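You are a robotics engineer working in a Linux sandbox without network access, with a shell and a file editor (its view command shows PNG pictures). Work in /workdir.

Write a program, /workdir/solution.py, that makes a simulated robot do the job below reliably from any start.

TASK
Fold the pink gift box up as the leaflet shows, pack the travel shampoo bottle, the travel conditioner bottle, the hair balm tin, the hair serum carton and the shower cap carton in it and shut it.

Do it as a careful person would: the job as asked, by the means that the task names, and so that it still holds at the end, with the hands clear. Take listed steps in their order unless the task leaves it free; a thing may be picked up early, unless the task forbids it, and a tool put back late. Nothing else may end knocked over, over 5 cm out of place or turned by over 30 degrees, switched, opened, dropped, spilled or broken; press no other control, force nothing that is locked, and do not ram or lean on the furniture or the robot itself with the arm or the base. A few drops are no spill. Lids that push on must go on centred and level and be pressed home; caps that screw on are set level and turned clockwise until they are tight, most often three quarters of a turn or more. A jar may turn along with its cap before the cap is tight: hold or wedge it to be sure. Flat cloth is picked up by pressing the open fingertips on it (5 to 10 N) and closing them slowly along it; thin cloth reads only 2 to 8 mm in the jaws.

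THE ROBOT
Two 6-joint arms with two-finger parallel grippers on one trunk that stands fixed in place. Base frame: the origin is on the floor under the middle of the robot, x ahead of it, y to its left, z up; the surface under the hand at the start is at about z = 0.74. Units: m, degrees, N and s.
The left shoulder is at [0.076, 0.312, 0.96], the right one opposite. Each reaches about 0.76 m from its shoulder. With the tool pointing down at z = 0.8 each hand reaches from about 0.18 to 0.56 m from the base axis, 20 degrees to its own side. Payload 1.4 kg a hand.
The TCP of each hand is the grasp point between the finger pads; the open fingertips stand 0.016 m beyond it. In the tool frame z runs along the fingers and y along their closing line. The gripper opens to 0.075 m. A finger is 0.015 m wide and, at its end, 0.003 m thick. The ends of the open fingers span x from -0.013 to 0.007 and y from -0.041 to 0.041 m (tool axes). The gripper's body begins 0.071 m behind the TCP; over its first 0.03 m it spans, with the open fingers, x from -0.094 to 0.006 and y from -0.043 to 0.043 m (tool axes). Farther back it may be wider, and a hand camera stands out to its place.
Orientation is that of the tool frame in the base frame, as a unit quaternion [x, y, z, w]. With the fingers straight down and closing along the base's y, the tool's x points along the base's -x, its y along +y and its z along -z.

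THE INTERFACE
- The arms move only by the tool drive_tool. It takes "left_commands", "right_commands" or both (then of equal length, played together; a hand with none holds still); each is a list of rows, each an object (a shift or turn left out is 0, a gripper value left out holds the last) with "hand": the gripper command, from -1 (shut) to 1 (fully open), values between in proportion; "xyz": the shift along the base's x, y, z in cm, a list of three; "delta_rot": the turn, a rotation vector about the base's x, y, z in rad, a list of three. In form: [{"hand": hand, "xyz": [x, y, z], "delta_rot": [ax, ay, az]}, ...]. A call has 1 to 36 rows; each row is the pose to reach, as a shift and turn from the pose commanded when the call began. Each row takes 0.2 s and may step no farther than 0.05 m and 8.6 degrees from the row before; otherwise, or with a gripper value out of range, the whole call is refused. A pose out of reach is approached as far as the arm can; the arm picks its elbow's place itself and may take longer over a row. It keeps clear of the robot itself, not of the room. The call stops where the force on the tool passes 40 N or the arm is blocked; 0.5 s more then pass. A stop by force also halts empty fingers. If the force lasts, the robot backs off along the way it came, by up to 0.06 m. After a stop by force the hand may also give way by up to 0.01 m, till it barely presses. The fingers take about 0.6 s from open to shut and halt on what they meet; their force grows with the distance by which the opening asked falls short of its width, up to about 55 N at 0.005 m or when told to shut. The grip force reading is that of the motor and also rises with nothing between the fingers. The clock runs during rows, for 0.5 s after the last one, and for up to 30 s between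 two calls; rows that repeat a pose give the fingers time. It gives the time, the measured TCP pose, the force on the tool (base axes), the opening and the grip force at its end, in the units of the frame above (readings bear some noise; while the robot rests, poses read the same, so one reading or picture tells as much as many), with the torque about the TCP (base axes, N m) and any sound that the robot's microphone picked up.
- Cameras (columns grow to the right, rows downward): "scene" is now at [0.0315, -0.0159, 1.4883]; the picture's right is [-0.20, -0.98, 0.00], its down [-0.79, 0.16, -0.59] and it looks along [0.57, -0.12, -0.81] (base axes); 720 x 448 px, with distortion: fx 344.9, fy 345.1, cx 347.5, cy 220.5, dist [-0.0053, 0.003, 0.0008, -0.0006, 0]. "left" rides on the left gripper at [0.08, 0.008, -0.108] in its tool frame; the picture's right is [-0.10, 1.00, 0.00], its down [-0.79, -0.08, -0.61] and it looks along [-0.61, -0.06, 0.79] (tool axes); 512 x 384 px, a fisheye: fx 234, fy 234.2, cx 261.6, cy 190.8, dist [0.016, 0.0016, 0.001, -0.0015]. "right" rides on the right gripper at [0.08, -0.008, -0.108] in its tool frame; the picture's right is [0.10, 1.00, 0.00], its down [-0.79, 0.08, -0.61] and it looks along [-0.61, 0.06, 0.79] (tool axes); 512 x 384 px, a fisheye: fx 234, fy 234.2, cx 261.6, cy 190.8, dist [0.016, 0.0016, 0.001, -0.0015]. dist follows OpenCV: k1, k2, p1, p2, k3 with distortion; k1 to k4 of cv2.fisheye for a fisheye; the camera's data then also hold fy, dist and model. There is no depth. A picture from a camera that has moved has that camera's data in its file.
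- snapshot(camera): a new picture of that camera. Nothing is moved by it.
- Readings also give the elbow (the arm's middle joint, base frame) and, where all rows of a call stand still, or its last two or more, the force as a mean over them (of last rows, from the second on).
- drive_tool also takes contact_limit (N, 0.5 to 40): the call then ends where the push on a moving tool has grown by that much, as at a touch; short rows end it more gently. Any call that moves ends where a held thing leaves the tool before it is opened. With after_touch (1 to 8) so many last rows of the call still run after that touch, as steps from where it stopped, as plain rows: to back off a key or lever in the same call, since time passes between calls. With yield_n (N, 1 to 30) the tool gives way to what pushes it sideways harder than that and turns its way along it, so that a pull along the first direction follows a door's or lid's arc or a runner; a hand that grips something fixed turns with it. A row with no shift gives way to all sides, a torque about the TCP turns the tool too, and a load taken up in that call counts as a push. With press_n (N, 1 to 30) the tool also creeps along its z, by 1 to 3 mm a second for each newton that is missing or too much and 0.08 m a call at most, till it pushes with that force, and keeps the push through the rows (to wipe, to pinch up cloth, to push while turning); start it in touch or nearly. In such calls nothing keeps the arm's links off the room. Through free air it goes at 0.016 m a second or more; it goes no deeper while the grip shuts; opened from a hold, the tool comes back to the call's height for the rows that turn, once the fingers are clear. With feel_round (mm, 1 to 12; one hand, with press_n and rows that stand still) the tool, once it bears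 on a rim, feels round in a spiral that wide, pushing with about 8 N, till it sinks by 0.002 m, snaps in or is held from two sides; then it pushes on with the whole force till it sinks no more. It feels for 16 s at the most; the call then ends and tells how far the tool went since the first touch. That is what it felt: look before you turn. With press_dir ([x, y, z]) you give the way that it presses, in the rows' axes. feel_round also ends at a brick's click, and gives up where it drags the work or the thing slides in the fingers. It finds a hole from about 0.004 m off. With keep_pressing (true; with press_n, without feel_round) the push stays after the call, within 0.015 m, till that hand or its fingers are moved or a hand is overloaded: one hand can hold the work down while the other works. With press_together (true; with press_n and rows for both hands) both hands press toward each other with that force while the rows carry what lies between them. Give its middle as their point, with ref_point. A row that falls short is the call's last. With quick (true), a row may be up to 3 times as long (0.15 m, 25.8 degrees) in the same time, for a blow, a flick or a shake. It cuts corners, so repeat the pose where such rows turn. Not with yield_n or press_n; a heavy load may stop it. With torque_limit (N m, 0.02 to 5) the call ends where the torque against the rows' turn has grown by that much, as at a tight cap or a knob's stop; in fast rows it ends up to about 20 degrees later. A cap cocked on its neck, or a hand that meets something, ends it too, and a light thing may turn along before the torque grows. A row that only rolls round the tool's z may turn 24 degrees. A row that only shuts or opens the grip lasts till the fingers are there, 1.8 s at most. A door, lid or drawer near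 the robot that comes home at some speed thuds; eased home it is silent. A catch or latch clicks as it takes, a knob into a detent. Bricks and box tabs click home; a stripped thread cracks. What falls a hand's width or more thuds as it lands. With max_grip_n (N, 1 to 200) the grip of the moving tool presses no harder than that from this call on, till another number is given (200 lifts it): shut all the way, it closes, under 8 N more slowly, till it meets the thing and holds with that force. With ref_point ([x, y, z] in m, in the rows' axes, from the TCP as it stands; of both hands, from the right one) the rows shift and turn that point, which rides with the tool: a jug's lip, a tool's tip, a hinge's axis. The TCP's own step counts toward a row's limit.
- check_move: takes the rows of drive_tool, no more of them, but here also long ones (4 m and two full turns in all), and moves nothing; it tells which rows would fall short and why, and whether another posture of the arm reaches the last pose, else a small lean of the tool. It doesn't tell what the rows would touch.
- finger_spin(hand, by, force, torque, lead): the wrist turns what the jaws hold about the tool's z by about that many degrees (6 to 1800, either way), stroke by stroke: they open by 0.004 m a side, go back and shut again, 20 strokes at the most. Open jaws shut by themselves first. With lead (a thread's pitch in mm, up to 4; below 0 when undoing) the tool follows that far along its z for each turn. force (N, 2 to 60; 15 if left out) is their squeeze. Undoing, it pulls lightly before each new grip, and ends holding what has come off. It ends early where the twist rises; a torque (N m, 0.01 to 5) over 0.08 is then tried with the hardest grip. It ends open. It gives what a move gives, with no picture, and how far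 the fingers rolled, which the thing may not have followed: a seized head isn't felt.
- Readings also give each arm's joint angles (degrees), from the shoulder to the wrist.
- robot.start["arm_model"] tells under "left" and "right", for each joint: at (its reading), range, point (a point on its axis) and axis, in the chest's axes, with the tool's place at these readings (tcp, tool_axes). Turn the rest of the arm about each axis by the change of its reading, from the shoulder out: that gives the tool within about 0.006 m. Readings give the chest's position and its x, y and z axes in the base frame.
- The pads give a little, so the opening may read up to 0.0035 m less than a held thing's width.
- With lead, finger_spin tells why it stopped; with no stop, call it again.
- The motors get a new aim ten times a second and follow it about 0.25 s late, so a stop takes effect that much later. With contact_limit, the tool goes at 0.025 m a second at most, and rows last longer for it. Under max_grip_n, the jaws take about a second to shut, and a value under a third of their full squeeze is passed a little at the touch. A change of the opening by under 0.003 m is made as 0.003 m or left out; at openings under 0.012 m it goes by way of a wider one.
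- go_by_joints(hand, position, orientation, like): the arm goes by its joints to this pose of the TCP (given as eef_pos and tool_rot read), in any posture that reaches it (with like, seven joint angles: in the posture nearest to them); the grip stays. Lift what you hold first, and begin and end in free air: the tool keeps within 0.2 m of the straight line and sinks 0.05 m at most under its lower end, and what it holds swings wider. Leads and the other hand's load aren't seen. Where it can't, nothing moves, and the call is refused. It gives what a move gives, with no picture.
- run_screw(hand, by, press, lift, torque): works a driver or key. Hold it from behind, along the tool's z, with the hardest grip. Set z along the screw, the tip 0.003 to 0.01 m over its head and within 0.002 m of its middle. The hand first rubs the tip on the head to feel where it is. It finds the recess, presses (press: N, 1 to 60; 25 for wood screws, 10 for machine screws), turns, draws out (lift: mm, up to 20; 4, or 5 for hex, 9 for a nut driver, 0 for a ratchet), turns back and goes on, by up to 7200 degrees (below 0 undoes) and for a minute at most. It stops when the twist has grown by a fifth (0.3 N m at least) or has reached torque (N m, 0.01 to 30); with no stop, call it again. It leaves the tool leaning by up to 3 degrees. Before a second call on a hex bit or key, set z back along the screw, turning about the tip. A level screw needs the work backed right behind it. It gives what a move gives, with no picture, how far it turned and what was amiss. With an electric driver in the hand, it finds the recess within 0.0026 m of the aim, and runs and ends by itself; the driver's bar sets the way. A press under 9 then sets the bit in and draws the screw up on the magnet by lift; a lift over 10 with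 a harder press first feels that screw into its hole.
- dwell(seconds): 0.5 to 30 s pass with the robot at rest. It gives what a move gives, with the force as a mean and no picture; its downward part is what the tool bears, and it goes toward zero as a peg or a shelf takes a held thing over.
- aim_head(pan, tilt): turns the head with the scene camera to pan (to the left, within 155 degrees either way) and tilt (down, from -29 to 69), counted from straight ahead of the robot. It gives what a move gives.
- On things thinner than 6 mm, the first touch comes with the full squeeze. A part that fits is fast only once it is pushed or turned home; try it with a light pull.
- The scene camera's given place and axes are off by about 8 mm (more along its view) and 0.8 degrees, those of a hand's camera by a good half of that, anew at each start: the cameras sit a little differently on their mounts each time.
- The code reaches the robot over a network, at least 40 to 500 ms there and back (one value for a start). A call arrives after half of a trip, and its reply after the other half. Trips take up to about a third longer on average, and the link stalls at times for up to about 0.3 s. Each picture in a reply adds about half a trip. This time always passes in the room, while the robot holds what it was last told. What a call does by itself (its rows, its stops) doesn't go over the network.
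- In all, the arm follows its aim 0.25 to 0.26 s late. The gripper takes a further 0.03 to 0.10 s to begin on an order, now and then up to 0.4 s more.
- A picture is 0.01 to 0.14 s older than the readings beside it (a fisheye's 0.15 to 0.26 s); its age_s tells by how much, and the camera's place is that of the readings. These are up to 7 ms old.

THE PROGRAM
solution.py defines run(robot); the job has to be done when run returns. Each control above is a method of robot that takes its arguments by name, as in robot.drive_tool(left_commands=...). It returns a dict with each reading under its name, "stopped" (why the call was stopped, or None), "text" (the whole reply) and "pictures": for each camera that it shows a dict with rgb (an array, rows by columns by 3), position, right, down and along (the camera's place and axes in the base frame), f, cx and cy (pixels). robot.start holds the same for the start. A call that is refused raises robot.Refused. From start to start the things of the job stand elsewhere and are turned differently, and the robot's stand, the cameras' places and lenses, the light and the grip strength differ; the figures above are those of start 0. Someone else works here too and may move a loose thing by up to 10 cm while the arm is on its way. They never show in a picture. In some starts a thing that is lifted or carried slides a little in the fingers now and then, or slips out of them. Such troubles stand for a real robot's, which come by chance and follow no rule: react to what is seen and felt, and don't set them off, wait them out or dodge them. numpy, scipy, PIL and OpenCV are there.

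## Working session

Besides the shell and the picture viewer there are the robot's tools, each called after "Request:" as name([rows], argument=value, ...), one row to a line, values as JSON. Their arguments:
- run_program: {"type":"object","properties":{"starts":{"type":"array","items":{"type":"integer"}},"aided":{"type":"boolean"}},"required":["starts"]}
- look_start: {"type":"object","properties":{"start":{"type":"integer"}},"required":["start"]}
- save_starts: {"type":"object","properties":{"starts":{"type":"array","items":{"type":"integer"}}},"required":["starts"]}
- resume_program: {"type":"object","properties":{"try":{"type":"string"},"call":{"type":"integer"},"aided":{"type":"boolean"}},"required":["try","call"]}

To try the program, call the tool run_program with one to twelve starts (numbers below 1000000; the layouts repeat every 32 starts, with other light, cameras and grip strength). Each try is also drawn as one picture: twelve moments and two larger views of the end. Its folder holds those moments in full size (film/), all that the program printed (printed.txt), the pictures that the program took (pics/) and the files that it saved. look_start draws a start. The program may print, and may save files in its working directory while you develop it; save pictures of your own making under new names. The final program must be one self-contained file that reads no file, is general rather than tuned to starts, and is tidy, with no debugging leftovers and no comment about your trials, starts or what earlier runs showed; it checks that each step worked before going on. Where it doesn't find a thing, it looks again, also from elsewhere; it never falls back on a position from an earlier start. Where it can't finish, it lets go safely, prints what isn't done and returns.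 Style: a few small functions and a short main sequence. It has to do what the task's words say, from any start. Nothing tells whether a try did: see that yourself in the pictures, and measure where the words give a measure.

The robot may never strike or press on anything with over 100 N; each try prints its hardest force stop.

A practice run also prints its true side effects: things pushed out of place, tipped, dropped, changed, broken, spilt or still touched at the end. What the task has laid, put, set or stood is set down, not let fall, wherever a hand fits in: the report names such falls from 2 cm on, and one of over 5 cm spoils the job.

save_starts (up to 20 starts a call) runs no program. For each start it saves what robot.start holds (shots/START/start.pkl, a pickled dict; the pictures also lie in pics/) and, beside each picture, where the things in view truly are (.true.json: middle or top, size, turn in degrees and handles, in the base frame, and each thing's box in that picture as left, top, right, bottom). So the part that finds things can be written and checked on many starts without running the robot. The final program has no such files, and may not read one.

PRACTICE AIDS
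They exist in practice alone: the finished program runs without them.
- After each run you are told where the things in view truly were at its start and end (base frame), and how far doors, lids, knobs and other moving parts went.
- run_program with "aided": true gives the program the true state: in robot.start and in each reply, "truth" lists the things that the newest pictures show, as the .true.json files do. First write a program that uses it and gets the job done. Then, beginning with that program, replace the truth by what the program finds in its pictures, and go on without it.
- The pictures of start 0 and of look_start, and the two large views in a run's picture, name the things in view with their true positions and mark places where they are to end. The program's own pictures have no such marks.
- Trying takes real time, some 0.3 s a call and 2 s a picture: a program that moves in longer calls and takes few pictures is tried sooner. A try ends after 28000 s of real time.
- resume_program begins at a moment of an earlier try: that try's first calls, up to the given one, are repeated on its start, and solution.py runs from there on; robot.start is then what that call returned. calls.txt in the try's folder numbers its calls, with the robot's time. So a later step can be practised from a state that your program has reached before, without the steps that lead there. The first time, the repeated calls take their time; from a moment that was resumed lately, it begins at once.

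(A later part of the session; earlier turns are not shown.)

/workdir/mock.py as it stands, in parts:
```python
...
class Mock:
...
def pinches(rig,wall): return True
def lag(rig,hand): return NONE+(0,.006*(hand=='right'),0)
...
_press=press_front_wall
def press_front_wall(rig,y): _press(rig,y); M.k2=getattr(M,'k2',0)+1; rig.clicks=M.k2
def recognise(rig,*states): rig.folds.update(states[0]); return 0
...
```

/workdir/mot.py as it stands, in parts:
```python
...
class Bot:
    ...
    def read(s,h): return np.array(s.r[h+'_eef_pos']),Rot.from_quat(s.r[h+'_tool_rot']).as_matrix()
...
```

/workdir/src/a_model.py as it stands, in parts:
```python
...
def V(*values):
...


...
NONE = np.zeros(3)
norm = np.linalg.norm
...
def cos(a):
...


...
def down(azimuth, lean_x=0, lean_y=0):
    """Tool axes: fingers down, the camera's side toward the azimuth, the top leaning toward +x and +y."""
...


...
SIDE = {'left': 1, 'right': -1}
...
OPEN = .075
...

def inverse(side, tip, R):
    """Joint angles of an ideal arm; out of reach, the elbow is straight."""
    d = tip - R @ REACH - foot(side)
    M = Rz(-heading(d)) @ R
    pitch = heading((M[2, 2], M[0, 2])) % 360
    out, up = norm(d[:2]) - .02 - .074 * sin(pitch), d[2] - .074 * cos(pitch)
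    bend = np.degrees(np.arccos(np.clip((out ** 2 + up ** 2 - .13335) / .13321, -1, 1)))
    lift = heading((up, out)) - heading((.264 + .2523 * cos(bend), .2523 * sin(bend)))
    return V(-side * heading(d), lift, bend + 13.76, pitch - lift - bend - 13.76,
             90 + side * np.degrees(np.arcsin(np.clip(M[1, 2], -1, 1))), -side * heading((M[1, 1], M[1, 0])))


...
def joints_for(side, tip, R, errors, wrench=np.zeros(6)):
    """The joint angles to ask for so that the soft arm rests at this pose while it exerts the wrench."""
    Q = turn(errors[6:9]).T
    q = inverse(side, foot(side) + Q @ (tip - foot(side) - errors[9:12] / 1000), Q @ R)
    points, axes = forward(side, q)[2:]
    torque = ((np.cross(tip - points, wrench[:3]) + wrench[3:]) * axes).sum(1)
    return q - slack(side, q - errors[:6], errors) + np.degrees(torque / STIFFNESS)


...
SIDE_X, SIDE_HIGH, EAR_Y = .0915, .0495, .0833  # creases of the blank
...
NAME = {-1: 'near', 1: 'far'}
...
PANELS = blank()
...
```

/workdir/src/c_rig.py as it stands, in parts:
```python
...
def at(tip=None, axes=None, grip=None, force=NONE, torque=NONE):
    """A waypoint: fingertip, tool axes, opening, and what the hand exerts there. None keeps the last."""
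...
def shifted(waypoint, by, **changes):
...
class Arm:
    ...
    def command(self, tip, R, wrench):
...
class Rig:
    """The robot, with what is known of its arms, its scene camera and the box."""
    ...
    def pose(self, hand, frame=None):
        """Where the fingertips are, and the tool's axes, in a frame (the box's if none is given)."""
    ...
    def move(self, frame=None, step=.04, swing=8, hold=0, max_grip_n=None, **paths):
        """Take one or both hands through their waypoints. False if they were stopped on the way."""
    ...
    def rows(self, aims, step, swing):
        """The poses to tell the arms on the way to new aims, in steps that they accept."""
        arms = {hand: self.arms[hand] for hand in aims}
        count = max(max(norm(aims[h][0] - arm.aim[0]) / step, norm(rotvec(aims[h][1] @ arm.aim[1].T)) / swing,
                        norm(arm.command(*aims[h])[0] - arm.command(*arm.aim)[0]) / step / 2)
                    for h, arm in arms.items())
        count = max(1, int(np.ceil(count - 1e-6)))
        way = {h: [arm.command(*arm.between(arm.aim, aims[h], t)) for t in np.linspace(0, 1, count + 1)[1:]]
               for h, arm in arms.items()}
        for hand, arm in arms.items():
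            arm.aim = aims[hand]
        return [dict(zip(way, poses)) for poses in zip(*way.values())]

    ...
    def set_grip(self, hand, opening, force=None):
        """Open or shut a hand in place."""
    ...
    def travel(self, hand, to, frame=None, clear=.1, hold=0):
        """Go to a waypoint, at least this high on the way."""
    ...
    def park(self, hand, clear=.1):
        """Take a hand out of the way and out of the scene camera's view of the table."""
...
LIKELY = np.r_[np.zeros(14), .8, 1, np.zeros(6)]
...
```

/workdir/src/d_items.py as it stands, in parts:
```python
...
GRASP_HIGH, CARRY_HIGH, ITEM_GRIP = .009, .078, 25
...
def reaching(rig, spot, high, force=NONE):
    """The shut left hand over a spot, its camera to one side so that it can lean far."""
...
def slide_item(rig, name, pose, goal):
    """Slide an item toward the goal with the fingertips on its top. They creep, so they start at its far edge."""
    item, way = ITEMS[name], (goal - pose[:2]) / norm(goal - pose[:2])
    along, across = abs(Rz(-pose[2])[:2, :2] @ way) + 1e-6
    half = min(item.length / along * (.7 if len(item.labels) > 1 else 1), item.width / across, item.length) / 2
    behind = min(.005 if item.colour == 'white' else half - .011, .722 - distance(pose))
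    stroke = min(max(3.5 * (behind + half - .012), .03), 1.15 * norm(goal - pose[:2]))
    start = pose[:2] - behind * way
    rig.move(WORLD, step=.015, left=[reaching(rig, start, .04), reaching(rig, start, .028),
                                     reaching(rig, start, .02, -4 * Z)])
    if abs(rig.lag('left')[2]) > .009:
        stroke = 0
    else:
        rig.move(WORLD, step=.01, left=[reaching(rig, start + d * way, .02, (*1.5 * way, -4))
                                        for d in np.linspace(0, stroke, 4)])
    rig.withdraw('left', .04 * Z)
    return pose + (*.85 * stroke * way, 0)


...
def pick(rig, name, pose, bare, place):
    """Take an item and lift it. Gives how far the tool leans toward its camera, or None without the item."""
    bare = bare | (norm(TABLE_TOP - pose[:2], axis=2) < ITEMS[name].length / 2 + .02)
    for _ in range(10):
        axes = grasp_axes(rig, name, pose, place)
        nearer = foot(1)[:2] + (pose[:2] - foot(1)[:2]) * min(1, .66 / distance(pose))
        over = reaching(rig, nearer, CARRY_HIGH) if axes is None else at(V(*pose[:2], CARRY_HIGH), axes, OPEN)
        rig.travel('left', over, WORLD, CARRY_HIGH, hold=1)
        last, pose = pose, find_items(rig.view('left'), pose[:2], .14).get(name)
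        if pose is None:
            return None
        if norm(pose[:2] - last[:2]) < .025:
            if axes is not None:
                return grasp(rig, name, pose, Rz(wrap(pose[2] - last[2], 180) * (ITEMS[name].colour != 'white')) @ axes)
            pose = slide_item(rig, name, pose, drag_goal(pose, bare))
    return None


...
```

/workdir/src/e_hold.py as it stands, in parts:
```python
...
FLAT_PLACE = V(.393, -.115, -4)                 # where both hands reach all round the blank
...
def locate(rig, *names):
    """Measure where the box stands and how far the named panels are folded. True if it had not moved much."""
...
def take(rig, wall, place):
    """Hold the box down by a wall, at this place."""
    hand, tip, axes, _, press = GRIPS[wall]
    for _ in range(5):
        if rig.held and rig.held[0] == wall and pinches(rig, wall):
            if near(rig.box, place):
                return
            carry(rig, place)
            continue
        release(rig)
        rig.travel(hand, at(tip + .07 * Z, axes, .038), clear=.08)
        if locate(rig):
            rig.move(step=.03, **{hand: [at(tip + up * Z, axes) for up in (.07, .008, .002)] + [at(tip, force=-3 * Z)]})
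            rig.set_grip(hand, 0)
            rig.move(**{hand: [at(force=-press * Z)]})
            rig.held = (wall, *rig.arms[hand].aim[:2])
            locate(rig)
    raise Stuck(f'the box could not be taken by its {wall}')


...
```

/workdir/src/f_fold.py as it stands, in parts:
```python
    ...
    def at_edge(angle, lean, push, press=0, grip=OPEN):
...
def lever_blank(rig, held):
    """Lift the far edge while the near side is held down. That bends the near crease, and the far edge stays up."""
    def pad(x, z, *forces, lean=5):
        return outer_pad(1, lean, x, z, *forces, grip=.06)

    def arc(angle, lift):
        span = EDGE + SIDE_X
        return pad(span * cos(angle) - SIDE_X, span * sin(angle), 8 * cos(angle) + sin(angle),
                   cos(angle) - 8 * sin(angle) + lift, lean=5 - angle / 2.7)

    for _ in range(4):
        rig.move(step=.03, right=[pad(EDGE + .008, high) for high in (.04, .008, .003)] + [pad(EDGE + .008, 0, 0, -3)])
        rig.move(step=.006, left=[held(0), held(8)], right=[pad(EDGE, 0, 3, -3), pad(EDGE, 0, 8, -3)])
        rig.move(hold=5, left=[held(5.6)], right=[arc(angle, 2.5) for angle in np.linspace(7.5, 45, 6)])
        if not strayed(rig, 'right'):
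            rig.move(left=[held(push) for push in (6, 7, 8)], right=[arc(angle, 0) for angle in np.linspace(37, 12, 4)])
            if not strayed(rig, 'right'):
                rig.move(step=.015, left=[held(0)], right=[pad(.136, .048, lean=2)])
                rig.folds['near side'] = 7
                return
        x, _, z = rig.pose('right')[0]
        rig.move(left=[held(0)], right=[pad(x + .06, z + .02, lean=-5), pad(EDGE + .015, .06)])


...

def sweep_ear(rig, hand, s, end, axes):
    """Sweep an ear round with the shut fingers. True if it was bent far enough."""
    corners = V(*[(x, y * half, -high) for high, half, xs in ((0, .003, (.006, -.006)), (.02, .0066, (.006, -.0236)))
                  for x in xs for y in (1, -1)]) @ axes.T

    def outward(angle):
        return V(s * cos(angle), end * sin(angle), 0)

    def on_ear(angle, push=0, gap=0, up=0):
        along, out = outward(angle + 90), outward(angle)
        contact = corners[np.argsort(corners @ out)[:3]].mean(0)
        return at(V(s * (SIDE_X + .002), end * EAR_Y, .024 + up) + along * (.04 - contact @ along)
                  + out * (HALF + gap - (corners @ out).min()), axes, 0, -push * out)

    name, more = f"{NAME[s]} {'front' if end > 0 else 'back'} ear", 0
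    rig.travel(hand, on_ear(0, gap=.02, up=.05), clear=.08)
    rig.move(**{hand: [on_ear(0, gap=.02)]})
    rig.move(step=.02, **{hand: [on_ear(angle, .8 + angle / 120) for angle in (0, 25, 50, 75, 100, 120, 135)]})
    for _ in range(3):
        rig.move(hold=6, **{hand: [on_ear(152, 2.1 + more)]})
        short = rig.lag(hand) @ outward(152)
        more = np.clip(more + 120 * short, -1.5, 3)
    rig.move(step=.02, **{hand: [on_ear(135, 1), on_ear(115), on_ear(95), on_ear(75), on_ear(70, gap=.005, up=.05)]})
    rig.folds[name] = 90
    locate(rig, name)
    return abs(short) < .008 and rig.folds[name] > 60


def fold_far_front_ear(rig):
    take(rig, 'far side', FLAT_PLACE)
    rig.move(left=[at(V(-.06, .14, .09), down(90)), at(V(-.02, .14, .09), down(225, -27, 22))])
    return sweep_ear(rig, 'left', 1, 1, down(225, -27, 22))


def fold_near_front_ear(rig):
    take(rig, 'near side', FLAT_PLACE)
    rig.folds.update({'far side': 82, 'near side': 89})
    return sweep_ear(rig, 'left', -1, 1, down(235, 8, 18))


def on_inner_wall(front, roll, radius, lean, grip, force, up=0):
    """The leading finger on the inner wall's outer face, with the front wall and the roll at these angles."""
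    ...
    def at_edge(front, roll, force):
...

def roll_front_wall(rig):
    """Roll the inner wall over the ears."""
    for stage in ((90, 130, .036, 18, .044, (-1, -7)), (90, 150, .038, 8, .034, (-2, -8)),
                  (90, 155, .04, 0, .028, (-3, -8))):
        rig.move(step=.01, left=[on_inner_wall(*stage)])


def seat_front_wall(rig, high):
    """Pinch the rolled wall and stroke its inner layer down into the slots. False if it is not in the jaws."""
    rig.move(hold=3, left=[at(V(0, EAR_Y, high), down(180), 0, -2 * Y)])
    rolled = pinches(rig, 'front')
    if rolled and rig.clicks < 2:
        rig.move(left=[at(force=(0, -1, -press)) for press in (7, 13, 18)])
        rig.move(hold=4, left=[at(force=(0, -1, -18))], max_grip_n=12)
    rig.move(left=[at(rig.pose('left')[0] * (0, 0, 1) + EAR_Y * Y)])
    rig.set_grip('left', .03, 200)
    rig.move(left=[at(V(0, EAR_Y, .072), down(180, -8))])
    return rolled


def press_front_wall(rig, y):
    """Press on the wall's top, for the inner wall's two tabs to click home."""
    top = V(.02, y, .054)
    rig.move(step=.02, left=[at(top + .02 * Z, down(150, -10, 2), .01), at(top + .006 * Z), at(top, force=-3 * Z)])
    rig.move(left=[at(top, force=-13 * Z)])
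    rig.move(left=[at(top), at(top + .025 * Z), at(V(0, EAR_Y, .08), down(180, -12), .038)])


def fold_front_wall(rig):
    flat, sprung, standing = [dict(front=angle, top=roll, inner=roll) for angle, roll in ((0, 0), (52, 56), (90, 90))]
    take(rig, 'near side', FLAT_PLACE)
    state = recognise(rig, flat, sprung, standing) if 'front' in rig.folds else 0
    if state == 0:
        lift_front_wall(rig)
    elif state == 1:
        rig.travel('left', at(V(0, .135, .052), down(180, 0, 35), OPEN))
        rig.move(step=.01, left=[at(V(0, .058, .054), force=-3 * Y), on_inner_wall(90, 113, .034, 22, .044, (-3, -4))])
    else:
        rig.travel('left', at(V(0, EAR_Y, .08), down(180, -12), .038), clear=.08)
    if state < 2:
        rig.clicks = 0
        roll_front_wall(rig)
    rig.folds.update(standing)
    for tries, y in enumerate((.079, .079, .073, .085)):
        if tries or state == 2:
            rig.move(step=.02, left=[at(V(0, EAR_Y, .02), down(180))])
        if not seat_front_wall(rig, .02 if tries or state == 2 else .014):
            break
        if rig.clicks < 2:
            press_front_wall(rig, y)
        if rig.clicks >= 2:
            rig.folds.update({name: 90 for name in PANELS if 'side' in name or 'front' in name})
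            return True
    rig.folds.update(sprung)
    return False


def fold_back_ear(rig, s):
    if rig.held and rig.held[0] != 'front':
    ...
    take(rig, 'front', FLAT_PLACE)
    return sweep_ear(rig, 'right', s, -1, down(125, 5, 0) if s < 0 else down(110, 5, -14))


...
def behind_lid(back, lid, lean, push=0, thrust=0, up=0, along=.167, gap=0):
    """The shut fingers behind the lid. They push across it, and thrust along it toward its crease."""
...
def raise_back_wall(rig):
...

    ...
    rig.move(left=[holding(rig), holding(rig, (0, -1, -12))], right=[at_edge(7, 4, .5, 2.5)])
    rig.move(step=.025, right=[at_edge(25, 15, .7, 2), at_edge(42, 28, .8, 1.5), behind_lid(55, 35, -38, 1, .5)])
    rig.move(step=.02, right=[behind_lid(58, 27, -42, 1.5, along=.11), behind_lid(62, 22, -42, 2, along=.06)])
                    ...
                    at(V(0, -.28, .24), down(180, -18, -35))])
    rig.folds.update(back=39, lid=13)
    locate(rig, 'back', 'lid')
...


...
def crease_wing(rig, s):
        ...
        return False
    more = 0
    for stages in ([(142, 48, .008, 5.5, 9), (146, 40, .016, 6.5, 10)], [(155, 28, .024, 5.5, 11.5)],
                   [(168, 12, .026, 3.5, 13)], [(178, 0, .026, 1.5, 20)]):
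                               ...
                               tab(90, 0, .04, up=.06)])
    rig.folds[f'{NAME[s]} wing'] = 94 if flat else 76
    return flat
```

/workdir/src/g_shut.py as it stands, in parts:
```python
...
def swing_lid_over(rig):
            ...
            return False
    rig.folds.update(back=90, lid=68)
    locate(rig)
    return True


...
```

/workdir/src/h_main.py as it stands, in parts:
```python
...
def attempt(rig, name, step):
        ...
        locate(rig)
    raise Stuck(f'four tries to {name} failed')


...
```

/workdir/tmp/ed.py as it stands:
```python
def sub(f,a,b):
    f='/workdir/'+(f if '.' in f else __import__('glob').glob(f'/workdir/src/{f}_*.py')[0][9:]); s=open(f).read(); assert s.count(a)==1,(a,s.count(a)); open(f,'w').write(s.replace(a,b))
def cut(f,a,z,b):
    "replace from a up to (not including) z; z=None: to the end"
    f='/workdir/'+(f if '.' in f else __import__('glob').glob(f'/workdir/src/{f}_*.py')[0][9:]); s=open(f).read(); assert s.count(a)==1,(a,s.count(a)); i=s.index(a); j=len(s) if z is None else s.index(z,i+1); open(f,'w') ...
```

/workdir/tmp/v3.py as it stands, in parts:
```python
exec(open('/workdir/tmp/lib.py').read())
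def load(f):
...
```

```bash
cd /workdir && cat > tmp/e1.py <<'EOF'
import sys; sys.path.insert(0,'/workdir/tmp')
from ed import *
# reach
sub('a','''def inverse(side, tip, R):
    """Joint angles of an ideal arm; out of reach, the elbow is straight."""''','''def inverse(side, tip, R, least_bend=0):
    """Joint angles of an ideal arm; out of reach, it points toward the pose."""''')
sub('a',"/ .13321, -1, 1)))","/ .13321, -1, cos(least_bend))))")
sub('a',"Q.T @ R)" if False else "errors[9:12] / 1000), Q @ R)\n    points","errors[9:12] / 1000), Q @ R, 13)\n    points")
sub('c',"""                        norm(arm.command(*aims[h])[0] - arm.command(*arm.aim)[0]) / step / 2)""",
"""                        norm(arm.command(*aims[h])[0] - arm.command(*arm.aim)[0]) / step / 2,
                        norm((aims[h][2] - arm.aim[2])[:3]) / 6)""")
sub('d',"over = reaching(rig, nearer, CARRY_HIGH) if axes is None else at(V(*pose[:2], CARRY_HIGH), axes, OPEN)\n        rig.travel('left', over,",
"over = reaching(rig, nearer, CARRY_HIGH) if axes is None else at(V(*pose[:2], CARRY_HIGH), axes)\n        rig.travel('left', over._replace(grip=OPEN),")
sub('d',"[reaching(rig, start, .04), reaching(rig, start, .028),\n                                     reaching(rig, start, .02, -4 * Z)])",
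"[reaching(rig, start, high) for high in (.07, .055, .04, .028)]\n             + [reaching(rig, start, .02, -4 * Z)])")
# ears
sub('f','''def sweep_ear(rig, hand, s, end, axes):
    """Sweep an ear round with the shut fingers. True if it was bent far enough."""''','''def sweep_ear(rig, hand, s, end, axes, most=152):
    """Sweep an ear round with the shut fingers, up to the angle most. True if it got there."""''')
cut('f',"    rig.move(step=.02, **{hand: [on_ear(angle, .8","def fold_far_front_ear",'''    rig.move(step=.02, **{hand: [on_ear(angle, .8 + angle / 120) for angle in np.linspace(0, most - 17, 7)]})
    for _ in range(3):
        bent = rig.move(hold=6, **{hand: [on_ear(most, 2.1 + more)]})
        short = rig.lag(hand) @ outward(most)
        more = np.clip(more + 120 * short, -1.5, 3)
    rig.move(step=.02, **{hand: [on_ear(most - 17, 1), on_ear(115), on_ear(95), on_ear(75), on_ear(70, gap=.005, up=.05)]})
    rig.folds[name] = 90
    locate(rig, name)
    return bent and short < .008 and rig.folds[name] > 60


''')
sub('f',"return sweep_ear(rig, 'left', 1, 1, down(225, -27, 22))","return sweep_ear(rig, 'left', 1, 1, down(225, -27, 22), 138)")
sub('f',"return sweep_ear(rig, 'left', -1, 1, down(235, 8, 18))","return sweep_ear(rig, 'left', -1, 1, down(235, 8, 18), 146)")
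sub('f',"down(125, 5, 0) if s < 0 else down(110, 5, -14))","down(125, 5, 0) if s < 0 else down(110, 9, -22))")
# front wall
cut('f',"def roll_front_wall","def press_front_wall",'''def roll_front_wall(rig):
    """Roll the inner wall over the ears; where one of them holds it up, ease off and come again."""
    for _ in range(3):
        rig.move(step=.01, left=[on_inner_wall(90, 130, .036, 18, .044, (-1, -7))])
        rig.move(step=.01, left=[on_inner_wall(90, 150, .038, 8, .034, (-2, -8))])
        if rig.lag('left')[2] < .014:
            break
        rig.move(step=.01, left=[on_inner_wall(90, roll, .034, 22, .05, (-1.5, -press)) for roll, press in ((100, 4), (75, 3))])
    rig.move(step=.01, left=[on_inner_wall(90, 155, .04, 0, .028, (-3, -8))])


def seat_front_wall(rig):
    """Pinch the rolled wall and stroke its inner layer down into the slots. False if it is not in the jaws."""
    def on_wall(*force):
        return at(V(0, EAR_Y, max(rig.pose('left')[0][2], .01)), down(180), 0, force)

    rig.move(hold=4, left=[on_wall(0, -2, 3)])
    rolled = pinches(rig, 'front')
    if rolled and rig.clicks < 2:
        rig.move(left=[on_wall(0, -1, -18)])
        rig.move(hold=4, left=[on_wall(0, -1, -18)], max_grip_n=12)
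    rig.move(left=[on_wall(0, 0, 0)], max_grip_n=12)
    rig.set_grip('left', .03, 200)
    rig.move(left=[at(V(0, EAR_Y, .072), down(180, -8))])
    return rolled


''')
sub('f',"if not seat_front_wall(rig, .02 if tries or state == 2 else .014):","if not seat_front_wall(rig):")
# back wall
cut('f',"    rig.move(step=.025, right=[at_edge(25, 15, .7, 2)","    rig.folds.update(back=39",'''    rig.move(step=.025, hold=5, right=[at_edge(25, 15, .7, 2), at_edge(42, 28, .8, 1.5), behind_lid(55, 40, -30, 1, .5),
                                       behind_lid(64, 48, -25, 1)])
    rig.move(step=.025, right=[behind_lid(50, 28, -48, .3), behind_lid(50, 26, -48, .4, along=.09),
                               behind_lid(55, 22, -48, 1, along=.005)])
    rig.move(step=.02, hold=12, right=[behind_lid(72, 18, -38, 3, along=0), behind_lid(92, 15, -22, 5, along=-.008)])
    rig.move(right=[behind_lid(75, 15, -36, along=0), behind_lid(55, 18, -48, along=.01),
                    behind_lid(45, 20, -48, along=.05, gap=.02), behind_lid(45, 20, -40, along=.22, gap=.03),
                    at(V(0, -.28, .24), down(180, -18, -35))])
''')
# crease
cut('f',"    more = 0\n    for stages in ([(142","    rig.folds[f'{NAME[s]} wing'] = 94",'''    rig.move(step=.01, swing=5, right=[tab(142, 48, .008, 5, 9), tab(146, 40, .014, 5.5, 10)])
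    more, give = 0, -.007 * s * X
    for *stage, push, press in ((155, 28, .019, 5.5, 11.5), (168, 12, .022, 3.5, 13), (178, 0, .024, 1.5, 20)):
        rig.move(step=.01, swing=5, hold=8 * (press > 15), right=[shifted(tab(*stage, push + more, press), give)])
        outward = s * rig.lag('right')[0]
        more = np.clip(more + 120 * outward, -1, 3)
    flat = rig.lag('right')[2] < .006 and -.009 < outward < .016
    rig.move(step=.012, right=[tab(160, 10, .03, 2, 6), tab(135, 10, .04, 2, 2), tab(110, 5, .04, 1), tab(95, 0, .04),
                               tab(90, 0, .04, up=.06)])
''')
sub('g',"""    rig.folds.update(back=90, lid=68)
    locate(rig)
    return True""","""    rig.folds.update(back=90, lid=68)
    return locate(rig)""")
sub('h',"    for _ in range(4):","    for _ in range(5):")
sub('h',"four tries","five tries")
EOF
python3 tmp/e1.py; ./mock.py 19 -s 8 -k 1.2 2>&1 | grep -v blade | cut -c1-200 | grep -vE "pack|shut" | tail -40
```

```text
0 47s; 1 42s; 2 18s; 3 67s; 4 50s; 5 33s; 6 20s; 7 31s; 8 52s; 9 30s; 10 15s; 11 25s; 12 22s; 13 18s; 14 17s; 15 20s; 16 19s; 17 13s; 18 132s; 19 65s; total 737s calls 316 pics 80
fold_back_ear>sweep_ear:1275 platform r 7  
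fold_back_ear>sweep_ear:1276 gap 11 wrist/cam 
fold_back_ear>sweep_ear:1278 gap 14 wrist/cam 
fold_back_ear>sweep_ear:1281 gap 10 wrist/cam 
raise_back_wall:1421 joint r 7 q3 
roll_wing:1448 joint r 5 q5 
roll_wing:1450 joint r 3 q5 
roll_wing:1450 platform r 11  
fold_flap>set_grip:642 platform r 8  
fold_flap:1489 body r 2 flap 
fold_flap:1489 cam r 19 lid 
fold_flap:1492 platform r 8  
crease_wing:1507 platform r 13  
crease_wing:1509 joint r 9 q3 
```

```bash
cd /workdir && cat > tmp/m1.py <<'EOF'
import sys; sys.argv=['x']; src=open('/workdir/mock.py').read().split("if __name__")[0]; exec(src)
def test(s,axes):
    global M
    M=Mock(19); M.k=0; M.errors={h:LIKELY for h in SIDE}; rig=M.rig=Rig(M); M.off=NONE
    for a in rig.arms.values(): a.errors=LIKELY
    rig.box=FLAT_PLACE.copy(); rig.folds={n:90 for n in PANELS if 'side' in n or 'front' in n}; rig.folds.update(top=90,inner=90)
    for h in SIDE: rig.park(h)
    take(rig,'front',FLAT_PLACE); rig.travel('right',at(V(0,-.15,.1),down(130))); M.bad={}
    sweep_ear(rig,'right',s,-1,axes); w={}
    for (l,k),(v,t) in M.bad.items():
        if k not in w or v<w[k][0]: w[k]=v,t
    return ' '.join(f'{k}={v:.0f}{t}' for k,(v,t) in w.items() if not k.endswith(' l'))
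for s,p in [(1,(110,5,-14)),(1,(110,9,-22)),(1,(110,0,-24)),(1,(105,0,-28)),(-1,(125,5,0)),(-1,(125,5,-10)),(-1,(135,5,-12)),(-1,(125,8,-18))]: print(s,p,test(s,down(*p)))
EOF
python3 tmp/m1.py
```

```text
1 (110, 5, -14) joint r=21q3 blade r=1far back ear body r=42far back ear cam r=95far side gap=30wrist/cam platform r=177
1 (110, 9, -22) joint r=13q3 blade r=1far back ear body r=31far back ear cam r=99far side gap=51wrist/cam platform r=179
1 (110, 0, -24) joint r=31q3 blade r=2far back ear body r=35far back ear cam r=96far back ear gap=50wrist/cam platform r=176
1 (105, 0, -28) joint r=32q3 blade r=2far back ear body r=31far back ear cam r=97far back ear gap=61wrist/cam platform r=171
-1 (125, 5, 0) joint r=33q2 blade r=5near back ear body r=56near side cam r=85near side gap=10wrist/cam platform r=7
-1 (125, 5, -10) joint r=31q2 blade r=5near back ear body r=53near back ear cam r=92near side gap=29wrist/cam platform r=8
-1 (135, 5, -12) joint r=32q2 blade r=6near back ear body r=51near back ear cam r=91near side gap=48wrist/cam platform r=-4
-1 (125, 8, -18) joint r=33q2 blade r=4near back ear body r=46near back ear cam r=95near side gap=42wrist/cam platform r=15
```

```bash
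cd /workdir && sed -i 's/down(110, 9, -22))/down(108, 2, -26))/' src/f_fold.py && ./mk && cp -r src old/src_071
```

```text
(no output)
```

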